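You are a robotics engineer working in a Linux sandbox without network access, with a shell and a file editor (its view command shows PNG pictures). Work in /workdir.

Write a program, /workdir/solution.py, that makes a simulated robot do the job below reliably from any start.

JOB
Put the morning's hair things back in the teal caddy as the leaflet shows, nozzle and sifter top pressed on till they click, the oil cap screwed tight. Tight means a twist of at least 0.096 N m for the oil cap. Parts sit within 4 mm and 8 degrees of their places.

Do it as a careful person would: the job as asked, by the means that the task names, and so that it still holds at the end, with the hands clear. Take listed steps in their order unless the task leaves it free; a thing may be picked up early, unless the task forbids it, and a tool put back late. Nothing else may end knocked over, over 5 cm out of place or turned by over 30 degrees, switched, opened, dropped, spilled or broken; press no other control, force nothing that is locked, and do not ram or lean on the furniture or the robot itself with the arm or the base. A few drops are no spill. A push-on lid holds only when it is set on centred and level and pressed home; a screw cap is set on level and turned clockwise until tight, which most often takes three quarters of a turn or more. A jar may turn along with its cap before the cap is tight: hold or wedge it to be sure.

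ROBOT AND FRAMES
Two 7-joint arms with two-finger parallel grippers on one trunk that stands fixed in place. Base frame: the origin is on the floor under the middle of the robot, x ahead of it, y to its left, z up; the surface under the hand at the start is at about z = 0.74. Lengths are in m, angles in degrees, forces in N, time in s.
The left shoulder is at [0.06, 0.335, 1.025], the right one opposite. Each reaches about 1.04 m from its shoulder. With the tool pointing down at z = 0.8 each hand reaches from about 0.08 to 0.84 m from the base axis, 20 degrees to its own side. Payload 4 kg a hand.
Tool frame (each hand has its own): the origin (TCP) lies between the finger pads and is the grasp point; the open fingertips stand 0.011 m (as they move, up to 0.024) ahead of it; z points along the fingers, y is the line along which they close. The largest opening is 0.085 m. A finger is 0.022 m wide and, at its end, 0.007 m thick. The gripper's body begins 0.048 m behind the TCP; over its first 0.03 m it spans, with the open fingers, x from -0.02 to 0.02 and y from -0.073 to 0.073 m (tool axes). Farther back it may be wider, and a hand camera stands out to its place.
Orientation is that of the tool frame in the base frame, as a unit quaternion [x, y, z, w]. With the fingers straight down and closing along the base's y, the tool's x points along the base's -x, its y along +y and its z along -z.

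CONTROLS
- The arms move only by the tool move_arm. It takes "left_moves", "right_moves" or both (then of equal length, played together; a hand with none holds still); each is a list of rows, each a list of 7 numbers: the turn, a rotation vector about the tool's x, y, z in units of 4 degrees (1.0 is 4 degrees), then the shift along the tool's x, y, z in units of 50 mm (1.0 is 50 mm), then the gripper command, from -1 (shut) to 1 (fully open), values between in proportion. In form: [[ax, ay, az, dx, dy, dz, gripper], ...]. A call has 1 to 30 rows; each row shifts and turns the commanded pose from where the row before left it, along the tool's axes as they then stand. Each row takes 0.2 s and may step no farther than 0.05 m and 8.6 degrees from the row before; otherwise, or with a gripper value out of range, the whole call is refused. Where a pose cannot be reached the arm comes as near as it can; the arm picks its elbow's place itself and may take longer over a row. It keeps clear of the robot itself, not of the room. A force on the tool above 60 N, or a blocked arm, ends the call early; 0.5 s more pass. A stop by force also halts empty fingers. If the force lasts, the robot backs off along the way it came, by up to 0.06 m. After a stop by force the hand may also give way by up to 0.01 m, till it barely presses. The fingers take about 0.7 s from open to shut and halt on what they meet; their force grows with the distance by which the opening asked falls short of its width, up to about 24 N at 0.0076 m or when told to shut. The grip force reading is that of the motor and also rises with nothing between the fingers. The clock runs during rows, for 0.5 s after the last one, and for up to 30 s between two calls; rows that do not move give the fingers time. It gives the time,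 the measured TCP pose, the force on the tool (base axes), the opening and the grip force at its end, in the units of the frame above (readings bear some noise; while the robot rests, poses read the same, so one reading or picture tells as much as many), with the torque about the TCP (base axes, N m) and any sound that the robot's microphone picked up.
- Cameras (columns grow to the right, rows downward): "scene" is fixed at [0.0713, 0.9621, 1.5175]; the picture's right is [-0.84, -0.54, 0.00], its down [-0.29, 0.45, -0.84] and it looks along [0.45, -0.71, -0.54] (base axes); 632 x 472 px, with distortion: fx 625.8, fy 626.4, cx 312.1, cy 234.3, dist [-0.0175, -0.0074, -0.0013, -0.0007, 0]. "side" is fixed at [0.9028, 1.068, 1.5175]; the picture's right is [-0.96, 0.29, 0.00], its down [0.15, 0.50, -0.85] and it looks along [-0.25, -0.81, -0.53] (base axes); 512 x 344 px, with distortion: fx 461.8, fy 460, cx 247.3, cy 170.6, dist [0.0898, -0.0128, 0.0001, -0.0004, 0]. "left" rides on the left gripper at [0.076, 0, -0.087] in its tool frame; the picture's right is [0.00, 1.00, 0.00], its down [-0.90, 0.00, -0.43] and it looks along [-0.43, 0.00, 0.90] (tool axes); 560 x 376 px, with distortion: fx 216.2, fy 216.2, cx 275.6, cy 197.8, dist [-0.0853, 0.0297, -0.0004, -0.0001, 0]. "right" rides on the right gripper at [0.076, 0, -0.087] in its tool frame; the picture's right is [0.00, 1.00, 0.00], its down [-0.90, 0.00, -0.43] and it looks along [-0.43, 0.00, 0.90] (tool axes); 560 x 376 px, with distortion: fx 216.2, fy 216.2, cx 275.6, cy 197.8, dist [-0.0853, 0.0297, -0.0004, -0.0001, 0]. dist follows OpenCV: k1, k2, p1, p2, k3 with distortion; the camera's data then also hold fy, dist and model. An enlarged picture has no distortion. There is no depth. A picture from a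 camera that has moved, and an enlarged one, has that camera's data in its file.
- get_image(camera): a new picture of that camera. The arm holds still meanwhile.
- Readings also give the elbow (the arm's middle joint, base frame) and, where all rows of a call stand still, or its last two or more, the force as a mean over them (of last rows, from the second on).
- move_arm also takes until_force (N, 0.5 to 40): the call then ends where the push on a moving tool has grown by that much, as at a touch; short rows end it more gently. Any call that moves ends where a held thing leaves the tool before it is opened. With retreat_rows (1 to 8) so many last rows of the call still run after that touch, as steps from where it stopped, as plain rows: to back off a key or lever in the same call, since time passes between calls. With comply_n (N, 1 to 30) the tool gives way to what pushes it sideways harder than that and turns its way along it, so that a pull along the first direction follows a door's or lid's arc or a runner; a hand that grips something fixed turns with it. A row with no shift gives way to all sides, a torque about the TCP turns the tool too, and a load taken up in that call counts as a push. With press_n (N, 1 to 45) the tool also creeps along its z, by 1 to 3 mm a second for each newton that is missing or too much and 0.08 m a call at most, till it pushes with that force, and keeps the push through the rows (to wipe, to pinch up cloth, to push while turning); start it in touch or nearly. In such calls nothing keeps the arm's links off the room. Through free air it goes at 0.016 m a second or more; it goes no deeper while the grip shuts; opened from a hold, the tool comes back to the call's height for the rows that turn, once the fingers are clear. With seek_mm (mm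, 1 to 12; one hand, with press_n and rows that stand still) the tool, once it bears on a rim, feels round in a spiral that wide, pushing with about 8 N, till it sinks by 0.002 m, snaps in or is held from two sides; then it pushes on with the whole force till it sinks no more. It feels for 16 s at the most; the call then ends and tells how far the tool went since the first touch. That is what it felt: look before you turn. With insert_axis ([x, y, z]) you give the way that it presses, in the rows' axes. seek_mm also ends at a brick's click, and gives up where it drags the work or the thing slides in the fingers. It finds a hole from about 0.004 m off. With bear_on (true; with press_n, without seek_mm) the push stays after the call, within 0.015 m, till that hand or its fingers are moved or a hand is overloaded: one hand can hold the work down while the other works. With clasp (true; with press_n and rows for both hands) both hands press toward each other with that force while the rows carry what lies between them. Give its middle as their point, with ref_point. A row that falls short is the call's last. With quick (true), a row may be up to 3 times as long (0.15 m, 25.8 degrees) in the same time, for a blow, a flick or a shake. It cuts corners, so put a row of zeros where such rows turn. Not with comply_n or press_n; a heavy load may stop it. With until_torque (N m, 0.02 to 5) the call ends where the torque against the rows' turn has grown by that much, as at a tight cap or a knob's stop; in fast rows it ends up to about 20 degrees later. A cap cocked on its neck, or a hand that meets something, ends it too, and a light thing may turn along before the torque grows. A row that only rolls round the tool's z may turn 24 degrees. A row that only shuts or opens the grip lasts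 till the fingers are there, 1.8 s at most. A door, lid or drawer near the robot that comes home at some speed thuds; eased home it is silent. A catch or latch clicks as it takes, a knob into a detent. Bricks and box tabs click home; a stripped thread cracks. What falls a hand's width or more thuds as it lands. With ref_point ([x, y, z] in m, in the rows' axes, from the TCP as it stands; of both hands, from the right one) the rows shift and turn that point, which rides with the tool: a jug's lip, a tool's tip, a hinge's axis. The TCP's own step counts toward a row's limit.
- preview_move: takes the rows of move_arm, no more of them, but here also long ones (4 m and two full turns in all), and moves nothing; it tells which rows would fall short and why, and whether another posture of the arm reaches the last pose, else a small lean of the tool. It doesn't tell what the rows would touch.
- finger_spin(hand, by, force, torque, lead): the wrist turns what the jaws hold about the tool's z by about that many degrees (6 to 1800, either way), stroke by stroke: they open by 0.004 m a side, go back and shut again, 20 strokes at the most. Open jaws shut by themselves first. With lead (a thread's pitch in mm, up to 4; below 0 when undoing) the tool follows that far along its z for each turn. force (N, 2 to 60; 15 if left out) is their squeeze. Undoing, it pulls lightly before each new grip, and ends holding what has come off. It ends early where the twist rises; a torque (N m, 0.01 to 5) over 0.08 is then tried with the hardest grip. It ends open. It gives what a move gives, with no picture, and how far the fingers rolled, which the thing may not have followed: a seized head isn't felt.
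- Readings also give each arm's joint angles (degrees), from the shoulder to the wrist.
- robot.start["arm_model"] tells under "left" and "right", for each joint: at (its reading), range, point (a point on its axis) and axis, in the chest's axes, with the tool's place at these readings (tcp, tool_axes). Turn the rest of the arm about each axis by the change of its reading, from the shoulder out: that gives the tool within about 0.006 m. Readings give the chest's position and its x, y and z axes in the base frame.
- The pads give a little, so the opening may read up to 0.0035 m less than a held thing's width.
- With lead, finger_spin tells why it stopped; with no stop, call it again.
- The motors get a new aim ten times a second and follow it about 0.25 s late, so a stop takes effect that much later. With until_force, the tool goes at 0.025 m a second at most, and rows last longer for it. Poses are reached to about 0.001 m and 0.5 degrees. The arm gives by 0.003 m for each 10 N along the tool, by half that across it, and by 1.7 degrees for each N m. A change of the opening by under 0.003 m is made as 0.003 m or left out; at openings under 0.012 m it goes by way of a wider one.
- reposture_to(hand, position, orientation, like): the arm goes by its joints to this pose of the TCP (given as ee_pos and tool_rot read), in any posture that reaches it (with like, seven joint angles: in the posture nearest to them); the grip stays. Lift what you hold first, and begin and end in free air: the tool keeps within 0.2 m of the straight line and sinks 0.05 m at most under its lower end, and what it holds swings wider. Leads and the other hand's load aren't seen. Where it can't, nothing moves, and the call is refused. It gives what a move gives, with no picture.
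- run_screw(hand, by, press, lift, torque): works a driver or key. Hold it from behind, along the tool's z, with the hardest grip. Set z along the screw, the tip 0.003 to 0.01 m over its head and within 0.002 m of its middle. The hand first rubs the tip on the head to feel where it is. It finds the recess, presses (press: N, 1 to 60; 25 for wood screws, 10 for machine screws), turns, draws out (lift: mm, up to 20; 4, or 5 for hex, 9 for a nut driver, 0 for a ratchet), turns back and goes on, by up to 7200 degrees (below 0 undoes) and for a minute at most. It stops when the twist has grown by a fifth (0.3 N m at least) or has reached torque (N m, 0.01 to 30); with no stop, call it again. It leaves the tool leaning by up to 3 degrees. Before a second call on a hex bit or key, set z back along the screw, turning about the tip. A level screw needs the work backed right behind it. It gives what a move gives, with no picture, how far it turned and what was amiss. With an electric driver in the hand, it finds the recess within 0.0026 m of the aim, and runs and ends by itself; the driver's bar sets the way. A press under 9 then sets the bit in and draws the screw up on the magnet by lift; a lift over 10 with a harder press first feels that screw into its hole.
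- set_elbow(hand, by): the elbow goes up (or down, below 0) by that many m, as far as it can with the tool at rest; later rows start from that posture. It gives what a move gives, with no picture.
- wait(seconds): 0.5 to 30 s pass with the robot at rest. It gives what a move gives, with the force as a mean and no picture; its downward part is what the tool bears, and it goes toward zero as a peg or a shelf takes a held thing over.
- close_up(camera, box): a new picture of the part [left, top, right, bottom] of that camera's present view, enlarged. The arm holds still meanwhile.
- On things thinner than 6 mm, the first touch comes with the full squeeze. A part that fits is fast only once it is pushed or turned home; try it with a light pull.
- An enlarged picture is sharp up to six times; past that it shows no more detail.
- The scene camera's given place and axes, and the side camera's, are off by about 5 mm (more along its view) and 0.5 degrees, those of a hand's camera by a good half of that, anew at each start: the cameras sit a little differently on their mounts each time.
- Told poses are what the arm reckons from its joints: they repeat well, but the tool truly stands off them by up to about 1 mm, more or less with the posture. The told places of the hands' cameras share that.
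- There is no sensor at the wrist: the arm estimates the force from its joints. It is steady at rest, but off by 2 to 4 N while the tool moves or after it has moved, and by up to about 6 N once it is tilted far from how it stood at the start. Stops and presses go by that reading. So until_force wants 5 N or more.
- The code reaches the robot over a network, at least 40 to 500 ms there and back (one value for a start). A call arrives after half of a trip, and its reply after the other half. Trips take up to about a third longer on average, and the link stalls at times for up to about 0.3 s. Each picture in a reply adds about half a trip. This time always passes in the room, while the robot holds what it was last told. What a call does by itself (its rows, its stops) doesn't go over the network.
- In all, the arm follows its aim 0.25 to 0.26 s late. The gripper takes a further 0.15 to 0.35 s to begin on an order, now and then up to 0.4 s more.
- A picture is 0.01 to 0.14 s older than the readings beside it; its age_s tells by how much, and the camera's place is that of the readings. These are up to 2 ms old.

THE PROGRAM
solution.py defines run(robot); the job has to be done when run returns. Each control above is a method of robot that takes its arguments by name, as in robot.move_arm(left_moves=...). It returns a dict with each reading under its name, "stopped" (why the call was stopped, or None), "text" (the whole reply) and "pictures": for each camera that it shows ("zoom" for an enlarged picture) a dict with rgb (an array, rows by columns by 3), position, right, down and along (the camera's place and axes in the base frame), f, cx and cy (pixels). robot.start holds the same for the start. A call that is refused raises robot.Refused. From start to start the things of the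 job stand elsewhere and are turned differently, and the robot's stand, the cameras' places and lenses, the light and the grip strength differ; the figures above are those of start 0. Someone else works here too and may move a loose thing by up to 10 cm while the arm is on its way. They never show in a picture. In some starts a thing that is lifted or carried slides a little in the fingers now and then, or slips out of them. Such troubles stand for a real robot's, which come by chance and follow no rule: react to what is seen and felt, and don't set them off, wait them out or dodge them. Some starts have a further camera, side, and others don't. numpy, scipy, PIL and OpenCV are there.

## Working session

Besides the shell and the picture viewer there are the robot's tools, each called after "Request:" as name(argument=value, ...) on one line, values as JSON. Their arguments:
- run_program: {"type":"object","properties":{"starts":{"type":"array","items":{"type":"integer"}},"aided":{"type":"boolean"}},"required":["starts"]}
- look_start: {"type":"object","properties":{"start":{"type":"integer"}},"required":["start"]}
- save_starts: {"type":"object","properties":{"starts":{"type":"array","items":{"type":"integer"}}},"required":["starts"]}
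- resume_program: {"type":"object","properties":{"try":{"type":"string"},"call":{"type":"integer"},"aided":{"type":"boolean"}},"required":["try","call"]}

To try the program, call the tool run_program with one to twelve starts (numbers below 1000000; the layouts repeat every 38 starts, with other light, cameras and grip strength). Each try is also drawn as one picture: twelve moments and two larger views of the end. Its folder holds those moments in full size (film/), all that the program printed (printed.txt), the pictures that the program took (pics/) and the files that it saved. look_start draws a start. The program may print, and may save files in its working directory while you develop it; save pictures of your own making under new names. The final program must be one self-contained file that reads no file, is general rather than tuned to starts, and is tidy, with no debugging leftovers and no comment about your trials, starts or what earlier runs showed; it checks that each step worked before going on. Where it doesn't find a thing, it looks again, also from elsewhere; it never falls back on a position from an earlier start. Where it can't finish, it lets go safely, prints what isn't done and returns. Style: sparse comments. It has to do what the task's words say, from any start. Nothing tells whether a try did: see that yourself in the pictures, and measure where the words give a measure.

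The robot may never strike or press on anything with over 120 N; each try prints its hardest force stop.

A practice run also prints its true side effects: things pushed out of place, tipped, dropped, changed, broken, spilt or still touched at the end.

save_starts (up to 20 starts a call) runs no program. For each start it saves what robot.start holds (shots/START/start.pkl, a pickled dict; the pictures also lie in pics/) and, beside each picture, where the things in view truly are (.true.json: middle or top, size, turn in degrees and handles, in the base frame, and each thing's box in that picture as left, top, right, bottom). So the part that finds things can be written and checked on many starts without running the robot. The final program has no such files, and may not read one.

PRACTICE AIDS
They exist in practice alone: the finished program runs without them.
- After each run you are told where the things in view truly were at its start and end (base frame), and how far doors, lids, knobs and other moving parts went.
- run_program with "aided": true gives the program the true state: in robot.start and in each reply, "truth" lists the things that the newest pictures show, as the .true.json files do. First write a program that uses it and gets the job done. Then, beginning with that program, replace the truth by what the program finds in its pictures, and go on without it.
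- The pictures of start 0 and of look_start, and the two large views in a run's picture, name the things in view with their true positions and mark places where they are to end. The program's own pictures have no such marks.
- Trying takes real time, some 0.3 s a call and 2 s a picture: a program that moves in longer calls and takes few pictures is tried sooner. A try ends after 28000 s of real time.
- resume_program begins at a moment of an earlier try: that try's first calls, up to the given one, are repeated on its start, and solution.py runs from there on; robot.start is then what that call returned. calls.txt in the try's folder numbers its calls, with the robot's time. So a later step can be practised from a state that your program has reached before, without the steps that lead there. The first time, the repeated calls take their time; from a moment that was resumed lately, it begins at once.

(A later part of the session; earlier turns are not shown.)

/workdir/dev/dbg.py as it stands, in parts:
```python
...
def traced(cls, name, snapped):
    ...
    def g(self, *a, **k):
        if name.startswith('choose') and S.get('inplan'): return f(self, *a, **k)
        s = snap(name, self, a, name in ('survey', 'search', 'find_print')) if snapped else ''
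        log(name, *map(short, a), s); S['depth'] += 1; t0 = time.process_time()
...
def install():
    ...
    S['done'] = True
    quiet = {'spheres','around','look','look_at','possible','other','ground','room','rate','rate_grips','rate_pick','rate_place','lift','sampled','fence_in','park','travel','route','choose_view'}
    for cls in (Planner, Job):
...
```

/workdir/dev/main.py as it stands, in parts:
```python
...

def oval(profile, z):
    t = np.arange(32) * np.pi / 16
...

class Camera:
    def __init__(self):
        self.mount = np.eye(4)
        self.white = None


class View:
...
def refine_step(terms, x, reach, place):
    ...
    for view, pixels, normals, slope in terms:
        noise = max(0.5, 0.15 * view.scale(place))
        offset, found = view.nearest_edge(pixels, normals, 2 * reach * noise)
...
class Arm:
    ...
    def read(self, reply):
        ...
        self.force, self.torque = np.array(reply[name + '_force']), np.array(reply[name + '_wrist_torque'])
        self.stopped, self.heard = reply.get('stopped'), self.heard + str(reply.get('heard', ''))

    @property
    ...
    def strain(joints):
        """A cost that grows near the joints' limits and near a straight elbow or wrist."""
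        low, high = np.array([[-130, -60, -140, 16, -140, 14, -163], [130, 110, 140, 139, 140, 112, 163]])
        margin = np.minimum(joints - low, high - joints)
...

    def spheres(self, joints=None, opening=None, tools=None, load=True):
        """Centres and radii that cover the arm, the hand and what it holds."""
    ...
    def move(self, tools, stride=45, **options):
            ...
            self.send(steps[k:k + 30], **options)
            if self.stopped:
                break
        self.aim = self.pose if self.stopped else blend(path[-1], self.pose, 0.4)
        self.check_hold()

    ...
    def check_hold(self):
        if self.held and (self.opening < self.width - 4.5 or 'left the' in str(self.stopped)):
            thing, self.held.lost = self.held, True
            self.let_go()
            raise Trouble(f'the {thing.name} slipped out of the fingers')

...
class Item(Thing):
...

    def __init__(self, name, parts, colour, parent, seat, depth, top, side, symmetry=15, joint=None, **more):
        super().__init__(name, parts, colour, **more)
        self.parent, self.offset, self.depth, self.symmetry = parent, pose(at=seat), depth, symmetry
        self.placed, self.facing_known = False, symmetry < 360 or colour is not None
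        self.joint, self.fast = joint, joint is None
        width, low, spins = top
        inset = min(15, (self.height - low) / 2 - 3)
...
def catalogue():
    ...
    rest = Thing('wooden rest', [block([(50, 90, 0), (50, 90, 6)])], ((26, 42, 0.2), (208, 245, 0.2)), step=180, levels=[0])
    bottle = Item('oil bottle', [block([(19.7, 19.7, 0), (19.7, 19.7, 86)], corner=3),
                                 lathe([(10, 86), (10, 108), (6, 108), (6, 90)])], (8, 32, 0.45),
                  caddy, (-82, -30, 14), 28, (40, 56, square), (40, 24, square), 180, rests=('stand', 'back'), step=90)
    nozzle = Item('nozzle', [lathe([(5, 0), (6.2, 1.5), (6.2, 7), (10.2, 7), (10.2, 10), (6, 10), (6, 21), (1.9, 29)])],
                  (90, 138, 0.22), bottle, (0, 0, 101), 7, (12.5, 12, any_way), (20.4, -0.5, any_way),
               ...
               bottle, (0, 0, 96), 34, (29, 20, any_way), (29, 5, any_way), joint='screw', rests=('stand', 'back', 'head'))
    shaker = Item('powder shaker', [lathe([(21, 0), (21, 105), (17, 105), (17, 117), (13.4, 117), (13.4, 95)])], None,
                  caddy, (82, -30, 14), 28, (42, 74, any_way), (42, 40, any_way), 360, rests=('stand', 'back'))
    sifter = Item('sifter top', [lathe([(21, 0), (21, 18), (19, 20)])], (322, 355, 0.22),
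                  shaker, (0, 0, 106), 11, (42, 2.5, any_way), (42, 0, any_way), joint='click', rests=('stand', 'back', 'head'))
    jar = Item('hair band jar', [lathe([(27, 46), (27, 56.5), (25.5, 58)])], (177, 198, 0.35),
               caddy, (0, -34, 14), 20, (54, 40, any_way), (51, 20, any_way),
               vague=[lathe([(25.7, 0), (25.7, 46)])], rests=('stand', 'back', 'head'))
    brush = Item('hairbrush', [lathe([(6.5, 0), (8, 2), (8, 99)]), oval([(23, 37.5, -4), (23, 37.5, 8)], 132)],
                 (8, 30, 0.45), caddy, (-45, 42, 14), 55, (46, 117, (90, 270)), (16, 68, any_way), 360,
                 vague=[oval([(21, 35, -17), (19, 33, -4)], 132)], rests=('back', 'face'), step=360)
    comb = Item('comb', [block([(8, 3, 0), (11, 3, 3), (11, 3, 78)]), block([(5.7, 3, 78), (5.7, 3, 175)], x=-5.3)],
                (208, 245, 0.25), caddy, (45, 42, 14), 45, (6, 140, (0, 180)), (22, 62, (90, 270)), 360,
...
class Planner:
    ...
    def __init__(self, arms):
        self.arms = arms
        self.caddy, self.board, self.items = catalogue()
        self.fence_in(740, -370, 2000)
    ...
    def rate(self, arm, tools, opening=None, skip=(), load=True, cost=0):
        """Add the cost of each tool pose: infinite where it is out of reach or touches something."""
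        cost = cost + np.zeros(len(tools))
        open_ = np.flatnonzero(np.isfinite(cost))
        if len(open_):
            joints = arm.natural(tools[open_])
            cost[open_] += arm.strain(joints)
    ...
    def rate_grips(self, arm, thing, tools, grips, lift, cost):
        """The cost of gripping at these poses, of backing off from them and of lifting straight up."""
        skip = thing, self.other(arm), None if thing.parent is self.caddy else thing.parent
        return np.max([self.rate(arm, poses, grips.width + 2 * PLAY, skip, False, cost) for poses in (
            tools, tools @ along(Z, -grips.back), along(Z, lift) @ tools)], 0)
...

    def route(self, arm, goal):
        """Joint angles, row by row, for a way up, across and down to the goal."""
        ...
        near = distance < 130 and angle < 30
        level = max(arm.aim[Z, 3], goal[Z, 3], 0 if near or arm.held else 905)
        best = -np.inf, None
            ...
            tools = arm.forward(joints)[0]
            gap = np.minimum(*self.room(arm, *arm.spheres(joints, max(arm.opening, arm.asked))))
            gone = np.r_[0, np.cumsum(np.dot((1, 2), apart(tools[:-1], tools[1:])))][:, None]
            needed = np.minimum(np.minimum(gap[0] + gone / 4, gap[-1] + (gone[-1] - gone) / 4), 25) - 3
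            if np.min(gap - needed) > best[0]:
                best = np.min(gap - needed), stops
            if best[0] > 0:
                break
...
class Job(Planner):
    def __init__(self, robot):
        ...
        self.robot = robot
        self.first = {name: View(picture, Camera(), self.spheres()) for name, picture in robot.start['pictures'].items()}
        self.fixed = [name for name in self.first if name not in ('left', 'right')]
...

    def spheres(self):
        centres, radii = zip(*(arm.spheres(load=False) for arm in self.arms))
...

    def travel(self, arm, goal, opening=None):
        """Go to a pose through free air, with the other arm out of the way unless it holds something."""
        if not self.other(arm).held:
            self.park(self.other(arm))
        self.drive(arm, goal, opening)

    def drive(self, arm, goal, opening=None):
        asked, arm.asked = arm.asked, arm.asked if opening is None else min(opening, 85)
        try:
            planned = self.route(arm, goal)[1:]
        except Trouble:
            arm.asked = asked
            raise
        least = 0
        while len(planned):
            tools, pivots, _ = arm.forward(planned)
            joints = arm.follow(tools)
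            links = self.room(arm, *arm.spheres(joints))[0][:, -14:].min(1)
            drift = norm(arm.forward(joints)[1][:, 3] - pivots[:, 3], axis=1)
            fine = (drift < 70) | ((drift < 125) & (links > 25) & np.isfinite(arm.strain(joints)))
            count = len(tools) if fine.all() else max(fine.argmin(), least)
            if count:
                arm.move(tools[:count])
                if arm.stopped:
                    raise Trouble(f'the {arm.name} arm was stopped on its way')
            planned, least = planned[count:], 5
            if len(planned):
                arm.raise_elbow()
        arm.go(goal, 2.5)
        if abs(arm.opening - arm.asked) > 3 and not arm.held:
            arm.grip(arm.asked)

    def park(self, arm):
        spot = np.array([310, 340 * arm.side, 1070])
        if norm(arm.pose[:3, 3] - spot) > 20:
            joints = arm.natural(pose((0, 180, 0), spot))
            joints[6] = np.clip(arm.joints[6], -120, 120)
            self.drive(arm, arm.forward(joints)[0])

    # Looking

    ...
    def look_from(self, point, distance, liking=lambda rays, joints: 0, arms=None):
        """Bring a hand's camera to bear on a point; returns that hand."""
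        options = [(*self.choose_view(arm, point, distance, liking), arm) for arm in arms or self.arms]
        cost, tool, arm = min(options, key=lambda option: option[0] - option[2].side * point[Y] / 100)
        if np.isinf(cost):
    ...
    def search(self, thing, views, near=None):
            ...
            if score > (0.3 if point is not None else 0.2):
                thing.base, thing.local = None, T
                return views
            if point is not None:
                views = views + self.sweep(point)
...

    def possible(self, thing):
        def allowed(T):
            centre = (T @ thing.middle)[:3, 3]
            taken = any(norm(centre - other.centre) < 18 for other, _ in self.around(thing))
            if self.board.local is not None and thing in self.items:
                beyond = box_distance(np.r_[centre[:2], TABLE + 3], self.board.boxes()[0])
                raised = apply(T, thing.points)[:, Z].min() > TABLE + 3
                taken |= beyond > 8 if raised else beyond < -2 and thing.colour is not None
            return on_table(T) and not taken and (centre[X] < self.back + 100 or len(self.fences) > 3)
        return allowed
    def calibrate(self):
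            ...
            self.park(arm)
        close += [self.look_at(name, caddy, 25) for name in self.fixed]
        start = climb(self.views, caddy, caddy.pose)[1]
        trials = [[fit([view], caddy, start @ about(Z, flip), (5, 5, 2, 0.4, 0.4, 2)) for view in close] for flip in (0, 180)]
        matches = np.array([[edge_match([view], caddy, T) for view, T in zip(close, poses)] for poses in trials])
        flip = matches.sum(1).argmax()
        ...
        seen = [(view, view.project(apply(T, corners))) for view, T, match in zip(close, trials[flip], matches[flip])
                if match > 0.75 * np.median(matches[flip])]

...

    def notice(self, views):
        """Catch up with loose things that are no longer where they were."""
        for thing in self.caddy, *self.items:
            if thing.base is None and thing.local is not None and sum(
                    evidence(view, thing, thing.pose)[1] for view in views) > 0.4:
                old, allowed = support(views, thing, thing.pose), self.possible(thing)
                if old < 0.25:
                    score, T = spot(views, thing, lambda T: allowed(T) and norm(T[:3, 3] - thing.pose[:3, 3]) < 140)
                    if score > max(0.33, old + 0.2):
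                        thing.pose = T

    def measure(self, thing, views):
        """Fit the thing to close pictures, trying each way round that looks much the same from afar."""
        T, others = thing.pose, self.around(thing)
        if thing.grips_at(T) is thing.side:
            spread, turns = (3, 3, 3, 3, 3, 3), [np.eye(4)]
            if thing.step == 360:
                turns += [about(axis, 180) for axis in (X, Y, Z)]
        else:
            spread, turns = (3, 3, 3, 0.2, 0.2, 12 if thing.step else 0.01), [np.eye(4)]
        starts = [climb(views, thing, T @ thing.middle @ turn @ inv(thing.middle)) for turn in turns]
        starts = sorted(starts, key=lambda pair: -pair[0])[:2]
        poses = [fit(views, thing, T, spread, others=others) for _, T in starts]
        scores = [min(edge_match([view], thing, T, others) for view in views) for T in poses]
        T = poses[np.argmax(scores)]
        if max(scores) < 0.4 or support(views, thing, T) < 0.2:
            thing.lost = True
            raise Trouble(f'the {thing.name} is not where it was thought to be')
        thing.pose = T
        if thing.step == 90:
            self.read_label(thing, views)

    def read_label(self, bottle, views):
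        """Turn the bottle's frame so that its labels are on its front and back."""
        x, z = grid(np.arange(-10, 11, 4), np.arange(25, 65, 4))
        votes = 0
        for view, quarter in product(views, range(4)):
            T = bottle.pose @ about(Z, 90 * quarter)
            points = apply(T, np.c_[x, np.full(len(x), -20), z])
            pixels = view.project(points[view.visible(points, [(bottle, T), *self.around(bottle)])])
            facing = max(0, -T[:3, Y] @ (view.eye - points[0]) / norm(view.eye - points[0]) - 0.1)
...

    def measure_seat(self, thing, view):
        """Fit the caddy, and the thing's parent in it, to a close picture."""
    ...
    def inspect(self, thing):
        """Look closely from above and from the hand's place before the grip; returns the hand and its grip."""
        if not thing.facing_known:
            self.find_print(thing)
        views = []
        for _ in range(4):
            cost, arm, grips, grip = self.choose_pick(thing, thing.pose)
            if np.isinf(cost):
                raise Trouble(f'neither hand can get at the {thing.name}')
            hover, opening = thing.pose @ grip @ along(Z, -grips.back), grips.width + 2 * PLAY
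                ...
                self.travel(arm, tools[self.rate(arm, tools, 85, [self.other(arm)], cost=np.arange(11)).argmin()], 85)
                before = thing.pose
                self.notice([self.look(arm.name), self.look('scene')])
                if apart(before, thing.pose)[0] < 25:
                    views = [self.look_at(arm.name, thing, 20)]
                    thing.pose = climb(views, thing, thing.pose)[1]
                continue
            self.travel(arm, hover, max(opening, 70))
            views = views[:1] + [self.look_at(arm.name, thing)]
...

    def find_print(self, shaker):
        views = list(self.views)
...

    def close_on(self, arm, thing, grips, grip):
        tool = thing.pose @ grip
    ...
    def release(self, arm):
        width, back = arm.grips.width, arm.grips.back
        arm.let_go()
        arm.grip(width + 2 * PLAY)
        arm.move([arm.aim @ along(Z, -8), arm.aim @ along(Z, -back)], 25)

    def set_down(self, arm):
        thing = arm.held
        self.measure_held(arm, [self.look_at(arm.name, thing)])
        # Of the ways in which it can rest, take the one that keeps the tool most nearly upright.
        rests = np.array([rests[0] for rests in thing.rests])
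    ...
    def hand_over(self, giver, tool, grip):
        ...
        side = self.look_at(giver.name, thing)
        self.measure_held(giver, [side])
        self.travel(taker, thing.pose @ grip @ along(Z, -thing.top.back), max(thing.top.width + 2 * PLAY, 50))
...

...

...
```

```bash
cd /workdir && python - <<'EOF'
import sys; sys.path[:0]=['/workdir/dev','/workdir']
from tools_t import *
import collections
c=collections.defaultdict(lambda:collections.defaultdict(list))
for s in range(38):
    for n,x in truth(s).items():
        if 'tilt' in x: c[n][(x['tilt'],round(x['centre'][2],3))].append(s)
for n in c:
    if 'roller' not in n: print(n,{k:(v if len(v)<12 else len(v)) for k,v in c[n].items()})
EOF
sh dev/lg.sh 016_start0 195 204 all | cut -c1-220 | head -30; sh dev/lg.sh 016_start2 58 100 | head -60
```

```text
hair care caddy {(0, 0.774): 38}
coconut oil bottle {(0, 0.794): 38}
powder shaker {(0, 0.798): 38}
hair band jar {(0, 0.769): 38}
small hairbrush {(90, 0.752): 38}
wide-tooth comb {(90, 0.759): 38}
dripper nozzle {(0, 0.754): 34, (110, 0.748): [2], (0, 0.76): [4, 13, 30]}
oil cap {(0, 0.762): 38}
sifter top {(0, 0.75): 38}
wooden rest {(0, 0.748): 34}
caddy leaflet {(0, 0.873): [1, 3, 7, 22, 23, 26, 27, 33]}
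c195 > close_up camera=right box=[9, 78, 285, 264] 
c195 measure powder shaker (View,View) 063_measure
c195 fit powder shaker moved [-0. 0.3 0.3] [-0. 0. -0.] match [0.68, 0.69] 060_powder_shaker
c195 = measure None [powder shaker at [459.8 90.5 798.5] err [-0.2 -0.5 0.5] yaw_err -0.0 tilt 0.0/0]
c195 read_print powder shaker (View,View) 064_read_print
c195 = read_print None [powder shaker at [459.8 90.5 798.5] err [-0.2 -0.5 0.5] yaw_err 3.3 tilt 0.0/0]
c195 = find_print None [powder shaker at [459.8 90.5 798.5] err [-0.2 -0.5 0.5] yaw_err 3.3 tilt 0.0/0]
c195 choose_pick powder shaker [459.9 90.5 740. ] 065_choose_pick
c195 = choose_pick (-0.59,left,Grips,[0. -0. 96.])
c195 drive right [310. -340. 1070.] 
c196 > right=15 -> [476.8 -10.7 1058. ] o=85.3 F=[1.2 -2.7 0.4] Tz=-0.23 q=[23 52 -27 32 4 118 -43] right hand out of reach, approached as far as the arm can: row 5 (row 5: joint 6 at its end (1 is at
c197 > right=6 -> [443.7 -154.8 1067.8] o=85.3 F=[1.8 -0.8 0.2] Tz=-0.17 q=[5 28 -26 71 3 96 -38] 
c198 > right=4 -> [401.9 -235.2 1073.5] o=85.3 F=[1.3 -2.1 1.4] Tz=-0.34 q=[-6 14 -23 88 1 88 -32] 
c199 > right=3 -> [368.2 -279.9 1075. ] o=85.3 F=[1.3 -0.8 0.4] Tz=-0.38 q=[-11 5 -20 96 0 84 -28] 
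c199 raised Trouble the right hand did not get where it was sent
c199 recover 
c199 advance powder shaker 
c199 pick powder shaker 
c199 inspect powder shaker 
c199 choose_pick powder shaker [459.9 90.5 740. ] 066_choose_pick
c199 = choose_pick (-0.59,left,Grips,[0. -0. 96.])
c199 drive right [310. -340. 1070.] 
c200 > right=2 -> [346.3 -305. 1073.6] o=85.3 F=[1.6 -0.6 0.7] Tz=-0.05 q=[-14 0 -18 102 -1 82 -31] 
c201 > right=1 -> [332.3 -319.1 1072.8] o=85.3 F=[2.2 -1. 0.6] Tz=0.02 q=[-16 -3 -16 105 -1 80 -28] 
c202 > right=1 -> [323.4 -327.7 1071.8] o=85.3 F=[2.9 -1. 0.3] Tz=-0.28 q=[-17 -5 -15 106 -2 80 -27] 
c203 > right=1 -> [318.7 -333.3 1070.3] o=85.3 F=[2.5 -0.7 0.5] Tz=-0.21 q=[-17 -6 -14 107 -1 79 -26] 
c203 raised Trouble the right hand did not get where it was sent
c203 recover 
c203 advance powder shaker 
c203 pick powder shaker 
c58 > left=1 -> [537.7 149.8 868.3] o=40.0 F=[-0.3 -1.2 1.2] q=[5 40 -23 88 15 55 68] 
c59 > left=6 until_force=7 -> [538.1 149.6 858.8] o=40.0 F=[-0.9 -0.1 2.2] q=[5 40 -23 89 15 54 68] STOP r4 touch
c60 > left=10 press_n=10 insert_axis=[-0.04, -0.0, 1.0] seek_mm=3 -> [538.6 152.2 833. ] o=40.0 F=[-1.1 -0.2 2.1] q=[5 42 -23 90 16 50 68] STOP r10 it sank and bears again, or is held from two sides|t
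c61 > left=1 -> [538.6 152.2 833. ] o=55.9 F=[-0.8 0. 1.9] q=[5 42 -23 90 16 50 68] 
c62 > left=4 -> [539.8 156.1 909.8] o=55.9 F=[-1. -1.1 -0.5] q=[3 37 -25 85 14 61 70] 
c63 fit oil bottle moved [-0.5 -0.1 0.2] [0.2 0.3 -0. ] match [0.62] 030_oil_bottle
c63 = check_seated 0.17 [oil bottle at [537.8 148.8 807.8] err [-0.2 -0.2 -0.2] yaw_err -0.2 tilt 0.0/0]
c63 = put None [oil bottle at [537.8 148.8 807.8] err [-0.2 -0.2 -0.2] yaw_err -0.2 tilt 0.0/0]
c63 put nozzle 
c63 choose_pick nozzle [490. 416.9 740. ] 013_choose_pick
c63 = choose_pick (-2.75,left,Grips,[0. -0. 36.])
c64 > left=10 -> [457.5 473.7 847.1] o=85.3 F=[-0.2 -0.4 2.1] q=[-29 31 -12 107 9 43 72] 
c67 choose_pick nozzle [491.5 418.4 740. ] 015_choose_pick
c67 = choose_pick (-2.78,left,Grips,[0. -0. 36.])
c68 > left=2 -> [492.1 418.7 817.4] o=69.9 F=[-0.4 0.3 1.6] q=[-19 36 -11 105 10 40 63] 
c69 fit nozzle moved [0.9 -0.4 0.6] [0. 0. 0.] match [0.57, 0.47] 031_nozzle
c69 = measure None [nozzle at [492.4 418.1 755.1] err [5.4 -0.9 7.1] yaw_err 0.0 tilt 0.0/110]
c70 > left=1 -> [492.2 418.3 810.5] o=28.9 F=[-0.9 0. 2.3] q=[-19 36 -11 106 10 39 63] 
c71 > left=1 -> [492.2 418. 806.1] o=28.9 F=[-0.3 0.4 2.5] q=[-19 37 -11 106 10 38 63] 
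c72 > left=3 until_force=8 -> [492.8 418.1 776.3] o=28.9 F=[0. -0.7 3. ] q=[-18 40 -10 107 11 34 62] 
c73 > left=1 -> [493.9 418.4 781.6] o=2.7 F=[-1.2 -0.5 11. ] q=[-18 40 -10 107 11 34 62] 
c73 raised Trouble the fingers did not close on the nozzle
c74 > left=1 -> [494.1 418.2 781.3] o=40.0 F=[0.5 -0.9 1.3] q=[-18 40 -10 107 11 34 62] 
c75 > left=3 -> [492.6 417.9 826.9] o=40.0 F=[-0.3 -0.9 1.1] q=[-19 34 -11 105 10 41 63] 
c76 > left=12 -> [427. 607.5 981.2] o=84.8 F=[0.7 -1.5 1.2] q=[-35 24 4 89 -2 68 39] 
c79 search nozzle (View,View,View) [492.4 418.1 755.1] 
c79 = search (View,View,View) [nozzle at [488.2 414.2 754.5] err [3.2 1.2 6.5] yaw_err 0.0 tilt 0.0/110]
c79 choose_pick nozzle [488.2 414.2 740. ] 017_choose_pick
c79 = choose_pick (-2.72,left,Grips,[0. -0. 36.])
c80 > left=8 -> [432.2 446.7 847.9] o=84.8 F=[-0.2 -0.4 2.3] q=[-22 27 -6 113 4 40 44] 
c83 choose_pick nozzle [488.2 415.7 740. ] 019_choose_pick
c83 = choose_pick (-2.73,left,Grips,[0. -0. 36.])
c84 > left=2 -> [488.3 415.4 817.8] o=69.9 F=[-1. 0.8 2. ] q=[-15 35 -5 106 4 39 37] 
c85 fit nozzle moved [1.1 0.1 0.8] [-0. -0. -0.] match [0.52, 0.5] 032_nozzle
c85 = measure None [nozzle at [489.3 415.9 755.3] err [4.3 2.9 7.3] yaw_err 0.0 tilt 0.0/110]
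c86 > left=1 -> [489.1 415.9 811.5] o=28.4 F=[-1.2 -0.4 2.9] q=[-15 36 -5 106 4 38 37] 
c87 > left=1 -> [489.4 415.8 807. ] o=28.4 F=[-0.2 0.1 3.3] q=[-15 36 -5 106 4 38 37] 
c88 > left=4 until_force=8 -> [489.2 415.6 776.5] o=28.4 F=[-1.5 0.1 2.7] q=[-14 40 -4 108 5 33 37] 
c89 > left=1 -> [490.7 416.2 781. ] o=3.2 F=[0.3 -0.3 7.6] q=[-14 39 -4 108 5 33 37] 
c89 raised Trouble the fingers did not close on the nozzle
c90 > left=1 -> [490.7 416.1 781.3] o=40.0 F=[-0.4 0.1 0.8] q=[-14 39 -4 108 5 33 37] 
c91 > left=3 -> [489. 416.2 827.1] o=40.0 F=[-0.1 0.2 -0.7] q=[-15 34 -5 106 5 41 37] 
c92 > left=11 -> [362.9 571.9 982.7] o=84.8 F=[-0.4 -0.3 0.8] q=[-31 14 9 102 -2 63 21] 
c95 search nozzle (View,View,View) [489.3 415.9 755.3] 
c95 = search (View,View,View) [nozzle at [496.8 404.8 754.5] err [2.8 1.8 6.5] yaw_err 0.0 tilt 0.0/110]
c95 choose_pick nozzle [496.8 404.8 740. ] 021_choose_pick
c95 = choose_pick (-2.67,left,Grips,[0. -0. 36.])
c96 > left=9 -> [433.8 421.9 847.4] o=84.8 F=[0. -0.8 2.1] q=[-16 26 -3 115 2 39 27] 
c99 choose_pick nozzle [496.8 406.3 740. ] 023_choose_pick
c99 = choose_pick (-2.69,left,Grips,[0. -0. 36.])
c100 > left=2 -> [496.9 406.1 818.1] o=69.9 F=[-1.4 -0.3 2.1] q=[-12 35 -2 105 2 40 23] 
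```

```bash
cd /workdir && PYTHONPATH=dev python - <<'EOF'
from ed import *
# ---- geometry
sub(A,'''def oval(profile, z):''','''def pebble(half, height, radius):
    t = np.radians([0, 30, 60, 90])
    sizes, rises = half - radius * (1 - np.sin(t)), radius * (1 - np.cos(t))
    return block(np.r_[np.c_[sizes, sizes, rises], np.c_[sizes, sizes, height - rises][::-1]], corner=radius)


def oval(profile, z):''')
# ---- vision
sub(B,'''class Camera:
    def __init__(self):
        self.mount = np.eye(4)
        self.white = None
''','''class Camera:
    """What is learnt about a camera: how it sits on its mount, and its colour cast. It is true to noise mm."""

    def __init__(self, noise):
        self.mount, self.white, self.noise = np.eye(4), None, noise
''')
sub(B,'noise = max(0.5, 0.15 * view.scale(place))','noise = max(0.5, view.camera.noise * view.scale(place))')
# ---- arm
sub(C,'''        self.stopped, self.heard = reply.get('stopped'), self.heard + str(reply.get('heard', ''))
''','''        self.stopped, self.fell_short = reply.get('stopped'), 'out of reach' in reply.get('text', '')
        self.heard += str(reply.get('heard', ''))
''')
between(C,'        low, high = np.array([[-130','    def spheres(','''        limits = np.array([[-130, -60, -140, 9, -140, 14, -163], [130, 110, 140, 139, 140, 112, 163]])
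        easy = np.array([[-100, -40, -110, 52, -100, 34, -123], [100, 90, 110, 119, 100, 92, 123]])
        excess = ((joints[..., None, :] - easy) / (limits - easy)).max(-2).clip(0)
        return np.where((excess < 1).all(-1), np.sum((3 * excess) ** 2, -1), np.inf)

''')
sub(C,'''            if self.stopped:
                break
        self.aim = self.pose if self.stopped else blend(path[-1], self.pose, 0.4)
''','''            if self.stopped or self.fell_short:
                break
        astray = self.stopped or self.fell_short or np.dot((1, 2), apart(path[-1], self.pose)) > 15
        self.aim = self.pose if astray else blend(path[-1], self.pose, 0.4)
''')
sub(C,'''            thing, self.held.lost = self.held, True
            self.let_go()
''','''            thing = self.held
            thing.lost, thing.levels = True, (0, 6, 14)
            self.let_go()
''')
# ---- things
sub(D,'''    def __init__(self, name, parts, colour, parent, seat, depth, top, side, symmetry=15, joint=None, **more):''',
'''    def __init__(self, name, parts, colour, parent, seat, depth, top, side, symmetry=15, joint=None, printed=False,
                 **more):''')
sub(D,'''        self.placed, self.facing_known = False, symmetry < 360 or colour is not None
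        self.joint, self.fast = joint, joint is None
''','''        self.printed, self.facing_known = printed, not printed
        self.joint, self.placed, self.fast = joint, False, False
''')
between(D,"    bottle = Item('oil bottle'","    nozzle = Item(",'''    bottle = Item('oil bottle', [pebble(19.8, 86, 3), lathe([(10.1, 86), (10.1, 108), (6.1, 108), (5, 70)])],
                  (8, 32, 0.45), caddy, (-82, -30, 14), 28, (40, 56, square), (40, 24, square), 180, printed=True,
                  rests=('stand', 'back'), step=90)
''')
between(D,"    shaker = Item('powder shaker'","    sifter = Item(",'''    shaker = Item('powder shaker', [lathe([(21, 1), (21, 106), (17, 106), (17, 117), (13.4, 117), (13.4, 95)])],
                  None, caddy, (82, -30, 14), 28, (42, 74, any_way), (42, 40, any_way), 360, printed=True,
                  rests=('stand', 'back'))
''')
between(D,"    brush = Item('hairbrush'","    comb = Item(",'''    brush = Item('hairbrush', [lathe([(6.2, 0), (8, 1.7), (8, 98)]), oval([(23, 39.6, 0.5), (23, 39.6, 7.7)], 129.8)],
                 (8, 30, 0.45), caddy, (-45, 42, 14), 55, (46, 115, (90, 270)), (16, 66, any_way), 360,
                 vague=[oval([(20, 34, -17), (19, 34, 0.5)], 130)], rests=('back', 'face'), step=360)
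''')
sub(D,"[lathe([(27, 46), (27, 56.5), (25.5, 58)])]","[lathe([(26.9, 45.5), (26.9, 56.3), (25.6, 58)])]")
sub(D,"vague=[lathe([(25.7, 0), (25.7, 46)])]","vague=[lathe([(25.7, 0), (25.7, 45.5)])]")
# ---- planner
sub(E,'''        self.arms = arms
''','''        self.arms, self.shunned = arms, []
''')
sub(E,'''        cost = cost + np.zeros(len(tools))
''','''        cost = cost + np.zeros(len(tools))
        for failed in (tool for hand, tool in self.shunned if hand is arm):
            cost += 60 * np.exp(-np.dot((1 / 100, 1 / 20), apart(failed, tools)))
''')
sub(E,'''        skip = thing, self.other(arm), None if thing.parent is self.caddy else thing.parent
''','''        skip = thing, self.other(arm), *(item for item in self.items if item.base is thing or item is thing.parent)
''')
sub(E,"level = max(arm.aim[Z, 3], goal[Z, 3], 0 if near or arm.held else 905)","level = min(max(arm.aim[Z, 3], goal[Z, 3]), 960) if near or arm.held else 905")
sub(E,'''            if np.min(gap - needed) > best[0]:
                best = np.min(gap - needed), stops
''','''            margin = min(np.min(gap - needed), -10 if np.isinf(arm.strain(stops[1:3])).any() else np.inf)
            if margin > best[0]:
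                best = margin, stops
''')
EOF
python - <<'EOF'
import sys; sys.path.insert(0,'/workdir/dev')
import os; os.system('sh /workdir/build.sh')
from dbg import *
job,_=load('/workdir/runs/016_start4/snap/077_choose_seat.pkl')
for p in (310,340,1070),(230,340,1130),(250,340,1100),(200,340,1100):
    j=job.arms[0].natural(pose((0,180,0),p)); print(p,j,job.arms[0].strain(j))
EOF
```

```text
(310, 340, 1070) [  -2.6   -7.9    0.   109.3   -0.    78.6 -177.4] inf
(230, 340, 1130) [  -3.8  -19.9    0.   106.5   -0.    93.5 -176.2] inf
(250, 340, 1100) [  -3.4  -17.1    0.   110.3   -0.    86.8 -176.6] inf
(200, 340, 1100) [  -4.7  -24.4    0.   114.2   -0.    90.3 -175.3] inf
```

```bash
cd /workdir && PYTHONPATH=dev python - <<'EOF'
from ed import *
between(F,'''        self.first = {name''','''    def spheres(self):''','''        pictures = robot.start['pictures']
        self.fixed = [name for name in pictures if name not in ('left', 'right')]
        self.first = {name: View(picture, Camera(0.5 if name in self.fixed else 0.15), self.spheres())
                      for name, picture in pictures.items()}
        for arm in self.arms:
            arm.lens = inv(arm.pose) @ self.first[arm.name].told
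        self.views = list(self.first.values())

''')
between(F,'''    def travel(self''','''    # Looking''','''    def travel(self, arm, goal, opening=None):
        """Go to a pose through free air, with the other arm out of the way."""
        self.park(self.other(arm))
        self.drive(arm, goal, opening)

    def park(self, arm):
        spot = np.array([220, 340 * arm.side, 1100])
        if norm(arm.pose[:3, 3] - spot) > 20:
            joints = arm.natural(pose((0, 180, 0), spot))
            joints[6] = np.clip(arm.joints[6], -120, 120)
            self.drive(arm, arm.forward(joints)[0])

    def drive(self, arm, goal, opening=None):
        opening = arm.asked if opening is None else min(opening, 85)
        try:
            for _ in range(3):
                planned, arm.asked = self.route(arm, goal, opening), opening
                if self.play(arm, planned[1:]):
                    break
                arm.raise_elbow()
            arm.go(goal, 2.5)
        except Trouble:
            if arm.stopped is None or arm.held:
                self.shunned.append((arm, goal))
            raise
        if abs(arm.opening - opening) > 3 and not arm.held:
            arm.grip(opening)

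    def play(self, arm, planned):
        """Follow a route, lifting the elbow where it would stray; returns whether all of it was in reach."""
        least = 0
        while len(planned):
            tools, pivots, _ = arm.forward(planned)
            joints = arm.follow(tools)
            links = self.room(arm, *arm.spheres(joints))[0][:, -14:].min(1)
            drift = norm(arm.forward(joints)[1][:, 3] - pivots[:, 3], axis=1)
            fine = (drift < 70) | ((drift < 125) & (links > 25) & np.isfinite(arm.strain(joints)))
            count = len(tools) if fine.all() else max(fine.argmin(), least)
            if count:
                arm.move(tools[:count])
                if arm.stopped:
                    raise Trouble(f'the {arm.name} arm was stopped on its way')
                if arm.fell_short:
                    return False
            planned, least = planned[count:], 5
            if len(planned):
                arm.raise_elbow()
        return True

''')
sub(E,"def route(self, arm, goal):","def route(self, arm, goal, opening):")
sub(E,"max(arm.opening, arm.asked)","max(arm.opening, opening)")
sub(F,'''        options = [(*self.choose_view(arm, point, distance, liking), arm) for arm in arms or self.arms]
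''','''        options = [(*self.choose_view(arm, point, distance, liking), arm) for arm in arms or self.arms if not arm.held]
''')
sub(F,'''                thing.base, thing.local = None, T
                return views
''','''                self.found(thing, T)
                return views
''')
sub(F,'''    def possible(self, thing):
        def allowed(T):
            centre = (T @ thing.middle)[:3, 3]
            taken = any(norm(centre - other.centre) < 18 for other, _ in self.around(thing))
            if self.board.local is not None and thing in self.items:
                beyond = box_distance(np.r_[centre[:2], TABLE + 3], self.board.boxes()[0])
                raised = apply(T, thing.points)[:, Z].min() > TABLE + 3
                taken |= beyond > 8 if raised else beyond < -2 and thing.colour is not None
''','''    def found(self, thing, T):
        if thing is self.caddy and thing.local is not None and T[:3, X] @ thing.pose[:3, X] < 0:
            T = T @ about(Z, 180)
        thing.base, thing.local, thing.lost = None, T, False
        if thing in self.items:
            thing.facing_known = not thing.printed

    def possible(self, thing):
        def allowed(T):
            centre = (T @ thing.middle)[:3, 3]
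            taken = any(norm(centre - other.centre) < 18 for other, _ in self.around(thing) if not other.lost)
            if self.board.local is not None and thing in self.items:
                beyond = min(box_distance(np.r_[centre[:2], TABLE + 3], under.boxes()[0])
                             for under in (self.board, self.caddy))
                raised = apply(T, thing.points)[:, Z].min() > TABLE + 3
                taken |= beyond > 8 if raised else beyond < -2 and thing.colour is not None
''')
sub(F,'''        close += [self.look_at(name, caddy, 25) for name in self.fixed]
        start = climb(self.views, caddy, caddy.pose)[1]
        trials = [[fit([view], caddy, start @ about(Z, flip), (5, 5, 2, 0.4, 0.4, 2)) for view in close] for flip in (0, 180)]
''','''        close += [self.look_at(name, caddy, 40) for name in self.fixed]
        start = climb(self.views, caddy, caddy.pose)[1]
        trials = [[fit([view], caddy, climb([view], caddy, start @ about(Z, flip))[1], (5, 5, 2, 0.4, 0.4, 2))
                   for view in close] for flip in (0, 180)]
''')
sub(F,"if match > 0.75 * np.median(matches[flip])]","if match > 0.6 * np.median(matches[flip])]")
between(F,'''    def notice(self''','''    def measure_seat(''','''    def notice(self, views):
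        """Catch up with loose things that are no longer where they were."""
        for thing in self.caddy, *self.items:
            if thing.base is None and sum(evidence(view, thing, thing.pose)[1] for view in views) > 0.4:
                old, allowed = support(views, thing, thing.pose), self.possible(thing)
                if old < 0.25:
                    score, T = spot(views, thing, lambda T: allowed(T) and norm(T[:3, 3] - thing.pose[:3, 3]) < 140)
                    if score > max(0.33, old + 0.2) and norm((T @ thing.middle)[:3, 3] - thing.centre) > 20:
                        self.found(thing, T)

    def find_again(self, thing):
        near = thing.centre
        views = self.sweep(np.r_[near[:2], TABLE]) + [self.look(name) for name in self.fixed]
        if thing is self.caddy:
            self.search(thing, views, near)
            thing.pose = fit(views[1:], thing, thing.pose, (3, 3, 0.3, 0.01, 0.01, 2), others=self.around(thing))
            return
        if norm((near - thing.seat[:3, 3])[:2]) < 30:
            thing.pose = pose(at=thing.seat[:3, 3]) @ upright(thing.pose * [1, 1, 1, 0])
            if self.height_in_seat(thing, [self.look_at(name, thing, 20) for name in self.watchers()], 0.5) is not None:
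                self.settle(thing)
                return
        self.search(thing, views, near)

    def watchers(self):
        """The fixed cameras, and that of the hand that has last been sent out."""
        return [max(self.arms, key=lambda arm: arm.pose[X, 3]).name, *self.fixed]

    def measure(self, thing, views):
        """Fit the thing to close pictures, trying the other ways in which it may rest there unless it fits well."""
        others, middle = self.around(thing), thing.middle

        def fitted(T):
            lying = thing.grips_at(T) is thing.side
            spread = (3, 3, 3, 3, 3, 3) if lying else (3, 3, 2, 0.2, 0.2, 12 if thing.step else 0.01)
            T = fit(views, thing, climb(views, thing, T)[1], spread, others=others)
            return min(edge_match([view], thing, T, others) for view in views), T

        match, T = fitted(thing.pose)
        rivals = [thing.pose @ middle @ about(axis, 180) @ inv(middle) for axis in (X, Y, Z) if thing.step == 360]
        if match < 0.7:
            level = apply(thing.pose, thing.points)[:, Z].min() - TABLE
            for rests in thing.rests[:2]:
                rivals += [max(pose(at=(*thing.centre[:2], level)) @ rests, key=lambda T: support(views, thing, T))]
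        for rival in sorted(rivals, key=lambda T: -support(views, thing, T))[:3]:
            better, R = fitted(rival)
            if better > match + 0.08:
                match, T = better, R
                thing.facing_known = not thing.printed
        colour = support(views, thing, T)
        if colour < 0.2 or match < (0.25 if colour > 0.55 else 0.4):
            thing.lost = True
            raise Trouble(f'the {thing.name} is not where it was thought to be')
        thing.pose = T

    def read_label(self, bottle, views):
        """Turn the bottle's frame so that its labels are on its front and back."""
        x, z = np.meshgrid(np.arange(-12, 12.5), np.arange(37, 71))
        votes = 0
        for view, quarter in product(views, range(4)):
            T = bottle.pose @ about(Z, 90 * quarter)
            points = apply(T, np.c_[x.ravel(), np.full(x.size, -20.2), z.ravel()])
            facing = np.cos(np.radians(angle_between(-T[:3, Y], view.eye - points.mean(0))))
            seen = view.visible(points, self.around(bottle))
            if facing > 0.25 and seen.mean() > 0.6 and view.scale(bottle.centre) > 1.5:
                green = view.at(view.smooth, view.project(points))[:, 1].reshape(x.shape)
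                detail = np.abs(green - cv2.GaussianBlur(green, (0, 0), 3)).ravel()[seen].mean()
                votes += (-1) ** quarter * facing * np.clip(np.log(detail / 0.035), -1, 1)
        bottle.pose = bottle.pose @ about(Z, 90 * (votes < 0))
        bottle.facing_known = abs(votes) > 0.2

    def read_print(self, shaker, views):
        """Turn the shaker's frame so that its flower is at the front, or else its least seen side."""
        angles = np.arange(0, 360, 2)
        spin, z = grid(angles, np.arange(57, 77.5))
        outward = np.c_[np.sin(np.radians(spin)), -np.cos(np.radians(spin)), np.zeros(len(z))]
        points = apply(shaker.pose, 21 * outward + np.outer(z, (0, 0, 1)))
        ink, weight = np.zeros((2, len(z)))
        for view in views:
            facing = np.cos(np.radians(angle_between(outward @ shaker.pose[:3, :3].T, view.eye - points)))
            seen = (facing > 0.2) & view.visible(points, self.around(shaker))
            red, green, _ = (view.at(view.rgb, view.project(points)) / view.camera.white + 10).T
            share = seen * (facing - 0.2) * min(view.scale(shaker.centre), 2) ** 2
            ink, weight = ink + share * np.clip((red / green - 1.12) / 0.12, 0, 1), weight + share
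        ink, weight = (values.reshape(len(angles), -1).mean(1) for values in (ink / (weight + 0.005), weight))
        peak = angles[gaussian_filter1d(ink, 6, mode='wrap').argmax()]
        offsets = wrap(angles - peak)
        near = np.abs(offsets) < 29
        found = ink[near].mean() > 0.2
        shaker.facing_known = found and weight[near].min() > 0.25
        turn = (peak + np.average(offsets[near], weights=ink[near]) if found
                else angles[gaussian_filter1d(weight, 15, mode='wrap').argmin()])
        shaker.pose = shaker.pose @ about(Z, turn)

    def find_front(self, thing):
        """Look at a printed thing from the side until its print has been read."""
        read, views = self.read_label if thing.step else self.read_print, []
        if not thing.placed:
            read(thing, [self.look_at(name, thing, 20) for name in self.fixed])
        for _ in range(4):
            fronts = -(thing.pose @ about(Z, np.arange(0, 360, thing.step or 360)))[:, :3, Y]
            arm = self.look_from(thing.centre, 210, lambda rays, joints: (
                25 * np.maximum((rays @ fronts.T).min(1) + 0.6, 0)
                + sum(6 * np.exp(-angle_between(rays, thing.centre - view.eye) / 20) for view in views)))
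            before = thing.centre
            if not thing.placed:
                self.notice([self.look(arm.name), self.look('scene')])
            views = views * int(norm(thing.centre - before) < 5) + [self.look_at(arm.name, thing, 20)]
            if thing.placed:
                thing.pose = fit(views[-1:], thing, thing.pose, (1, 1, 0.5, 0.2, 0.2, 1), others=self.around(thing))
            else:
                self.measure(thing, views[-2:])
            read(thing, views)
            if thing.facing_known:
                return

    def measure_held(self, arm, view):
        """Fit the held thing between the pads, and follow a slide if the pictures speak clearly for one."""
        thing, others, views = arm.held, self.around(arm.held), [view]
        for _ in range(2):
            poses = [fit(views, thing, thing.pose, (s, 0.4, s, 0.4, s, 0.6), arm.pose, others) for s in (0.8, 4)]
            steady, slid = (edge_match(views, thing, T, others) for T in poses)
            if slid < steady + 0.06 and steady > 0.35 or len(views) > 1:
                break
            views = views + [self.look_at(name, thing, 20) for name in self.fixed]
        thing.pose = poses[int(slid > steady + 0.04)]

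''')
sub(F,'''        if not thing.facing_known:
            self.find_print(thing)
        views = []
        for _ in range(4):
''','''        views = []
        for _ in range(5):
            if not views and not thing.facing_known:
                self.find_front(thing)
''')
sub(F,'''                before = thing.pose
                self.notice([self.look(arm.name), self.look('scene')])
                if apart(before, thing.pose)[0] < 25:
                    views = [self.look_at(arm.name, thing, 20)]
                    thing.pose = climb(views, thing, thing.pose)[1]
                continue
''','''                before = thing.pose
                self.notice([self.look(arm.name), self.look('scene')])
                if thing.pose is before:
                    views = [self.look_at(arm.name, thing, 22)]
                    self.measure(thing, views)
                continue
''')
between(F,'''    def find_print(self''','''    def close_on(''','')
sub(F,"        self.measure_held(arm, [self.look_at(arm.name, thing)])\n        # Of","        self.measure_held(arm, self.look_at(arm.name, thing))\n        # Of")
sub(F,"        self.measure_held(arm, [self.look_at(arm.name, thing)])\n        arm.feel","        self.measure_held(arm, self.look_at(arm.name, thing))\n        arm.feel")
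sub(F,"self.measure_held(giver, [side])","self.measure_held(giver, side)")
sub(F,"        self.travel(taker, thing.pose","        self.drive(taker, thing.pose")
sub(F,'''        for height, looseness in (HOVER, 1), (8, 0.3):''','''        for height in HOVER, 8:''')
sub(F,'''            if not self.measure_held(arm, [view], looseness):
                raise Trouble(f'the {thing.name} does not sit in the fingers as it did')
''','''            self.measure_held(arm, view)
''')
between(F,'''        thing.pose = about_seat()
''','''    def press_home(''','''        thing.pose = about_seat()
        self.settle(thing)
        thing.fast |= clicks and arm.clicked
        self.check_seated(arm, thing)

    @staticmethod
    def settle(thing):
        thing.ride_on(thing.parent)
        thing.lost, thing.placed, thing.fast = False, True, thing.joint is None

    def height_in_seat(self, thing, views, least):
        """How far over its seat the thing is, or None if the pictures do not show it there."""
        others = self.around(thing)
        T = fit(views, thing, thing.pose, (0.7, 0.7, 3 if thing.joint else 1, 0.7, 0.7, 1.5), thing.pose, others)
        shown = max(edge_match([view], thing, T, others) for view in views) > least
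        return T[Z, 3] - thing.seat[Z, 3] if shown and norm((T - thing.seat)[:2, 3]) < 4 else None

    def check_seated(self, arm, thing):
        views = [self.look_at(arm.name, thing, 20)]
        height = self.height_in_seat(thing, views, 0.4)
        if height is None:
            height = self.height_in_seat(thing, views + [self.look_at(name, thing, 20) for name in self.fixed], 0.3)
        if height is None:
            thing.ride_on(None)
            thing.lost, thing.placed = True, False
            raise Trouble(f'the {thing.name} does not sit in its place')
        return height

    def true_up(self, thing):
        """Check which way a printed thing in the caddy faces, and set that right."""
        for _ in range(5):
            self.find_front(thing)
            error = wrap(turn_of(inv(thing.seat) @ thing.pose)[Z], thing.symmetry)
            if abs(error) < 3.5 or not thing.facing_known:
                thing.pose = thing.seat
                return
            if thing.step:
                thing.placed = False
                thing.ride_on(None)
                raise Trouble(f'the {thing.name} faces the wrong way')
            grips, turns = thing.top, about(Z, np.linspace(0, np.clip(-error, -60, 60), 5))
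            costs = {arm: np.max([self.rate_grips(arm, thing, T @ grips.poses, grips, 0, grips.cost)
                                  for T in thing.pose @ turns], 0) for arm in self.arms}
            arm = min(costs, key=lambda arm: costs[arm].min())
            grip = grips.poses[costs[arm].argmin()]
            self.travel(arm, thing.pose @ grip @ along(Z, -grips.back), 70)
            self.measure_seat(thing, self.look_at(arm.name, thing, 45))
            self.close_on(arm, thing, grips, grip)
            arm.move(thing.pose @ turns @ grip)
            self.release(arm)
            thing.pose = thing.pose @ turns[-1]
        raise Trouble(f'the {thing.name} could not be turned to the front')

''')
sub(F,'''        width, back = arm.grips.width, arm.grips.back
        arm.let_go()
''','''        width, back = arm.grips.width, arm.grips.back
        if arm.held:
            arm.let_go()
''')
sub(F,'''            print('stroke', round(gone), np.round(twists, 2), round(np.mean(slack), 2), firm)
''','')
between(F,'''    def advance(self''',None,'''    def advance(self, thing):
        """Do the next thing that brings an item nearer to its place; returns whether it is there."""
        arm = next((arm for arm in self.arms if arm.held), None)
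        if self.caddy.lost or thing.lost:
            self.find_again(self.caddy if self.caddy.lost else thing)
        elif thing.placed and thing.fast:
            if thing.printed or thing.joint and thing.parent.symmetry == 360:
                self.true_up(thing if thing.printed else thing.parent)
            return True
        elif thing.placed:
            self.screw(thing) if thing.joint == 'screw' else self.press_home(thing)
        elif arm is None:
            self.pick(thing)
        elif arm.grips is thing.top:
            spin = self.choose_seat(arm, thing) if thing.facing_known else None
            self.set_down(arm) if spin is None else self.insert(arm, spin)
        else:
            handover = self.choose_handover(arm, thing)
            self.hand_over(arm, *handover) if handover else self.set_down(arm)
        return False

    def recover(self):
        """Open the empty hands and draw them back."""
        for arm in self.arms:
            if not arm.held and arm.pose[Z, 3] < 1000:
                arm.grip(max(arm.opening + 14, 40))
                arm.move([arm.aim @ along(Z, -50)], 20)

    def put(self, thing):
        troubles = 0
        for _ in range(40):
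            try:
                if self.advance(thing):
                    return
            except (Trouble, self.robot.Refused) as trouble:
                troubles += 1
                if troubles > 7:
                    raise
                print(f'Trying again: {trouble}.')
                self.recover()
        raise Trouble(f'the {thing.name} could not be put back')

    def lay_aside(self, arm):
        """Get a held thing onto the table in any way."""
        try:
            self.set_down(arm)
        except Trouble:
            if arm.held:
                spot = np.array([420, -300 * np.sign(self.caddy.pose[Y, 3] - 60), 1000])
                self.drive(arm, pose(at=spot - arm.aim[:3, 3]) @ arm.aim)
                arm.feel(along(Z, TABLE - 1000) @ arm.aim)
                self.release(arm)

    def withdraw(self):
        self.recover()
        for arm in sorted(self.arms, key=lambda arm: not arm.held):
            if arm.held:
                self.lay_aside(arm)
            self.park(arm)

    def review(self):
        """A last look at everything that has been put back."""
        caddy = self.caddy
        self.look_from(caddy.centre + [0, 0, 50], 330)
        views = [self.look_at(name, caddy, 110) for name in self.watchers()]
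        caddy.pose = fit(views, caddy, caddy.pose, (2, 2, 0.3, 0.01, 0.01, 1), others=self.around(caddy))
        for thing in self.items:
            covered = any(item.parent is thing.parent and item.joint == 'screw' for item in self.items)
            if not (covered and thing.joint == 'click') and self.height_in_seat(thing, views, 0.25) is None:
                thing.placed = False

    def do(self):
        self.calibrate()
        self.survey()
        for thing in self.items:
            self.put(thing)
        self.review()


def run(robot):
    job = Job(robot)
    for step in job.do, job.withdraw:
        try:
            step()
        except (Trouble, robot.Refused) as trouble:
            print(f'Giving up: {trouble}.')
    undone = [item.name for item in job.items if not (item.placed and item.fast)]
    print('Not done: ' + ', '.join(undone) + '.' if undone else 'Everything is back in the caddy.')
''')
EOF
sh build.sh; sed -i "s/'find_print')) if snapped/'find_front')) if snapped/; s/'sampled','fence_in'/'sampled','play','found','watchers','settle','height_in_seat','fence_in'/" dev/dbg.py; python -c "import ast;ast.parse(open('dev/main.py').read())"; python -m pyflakes dev/main.py 2>/dev/null | head
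```

```text
(no output)
```

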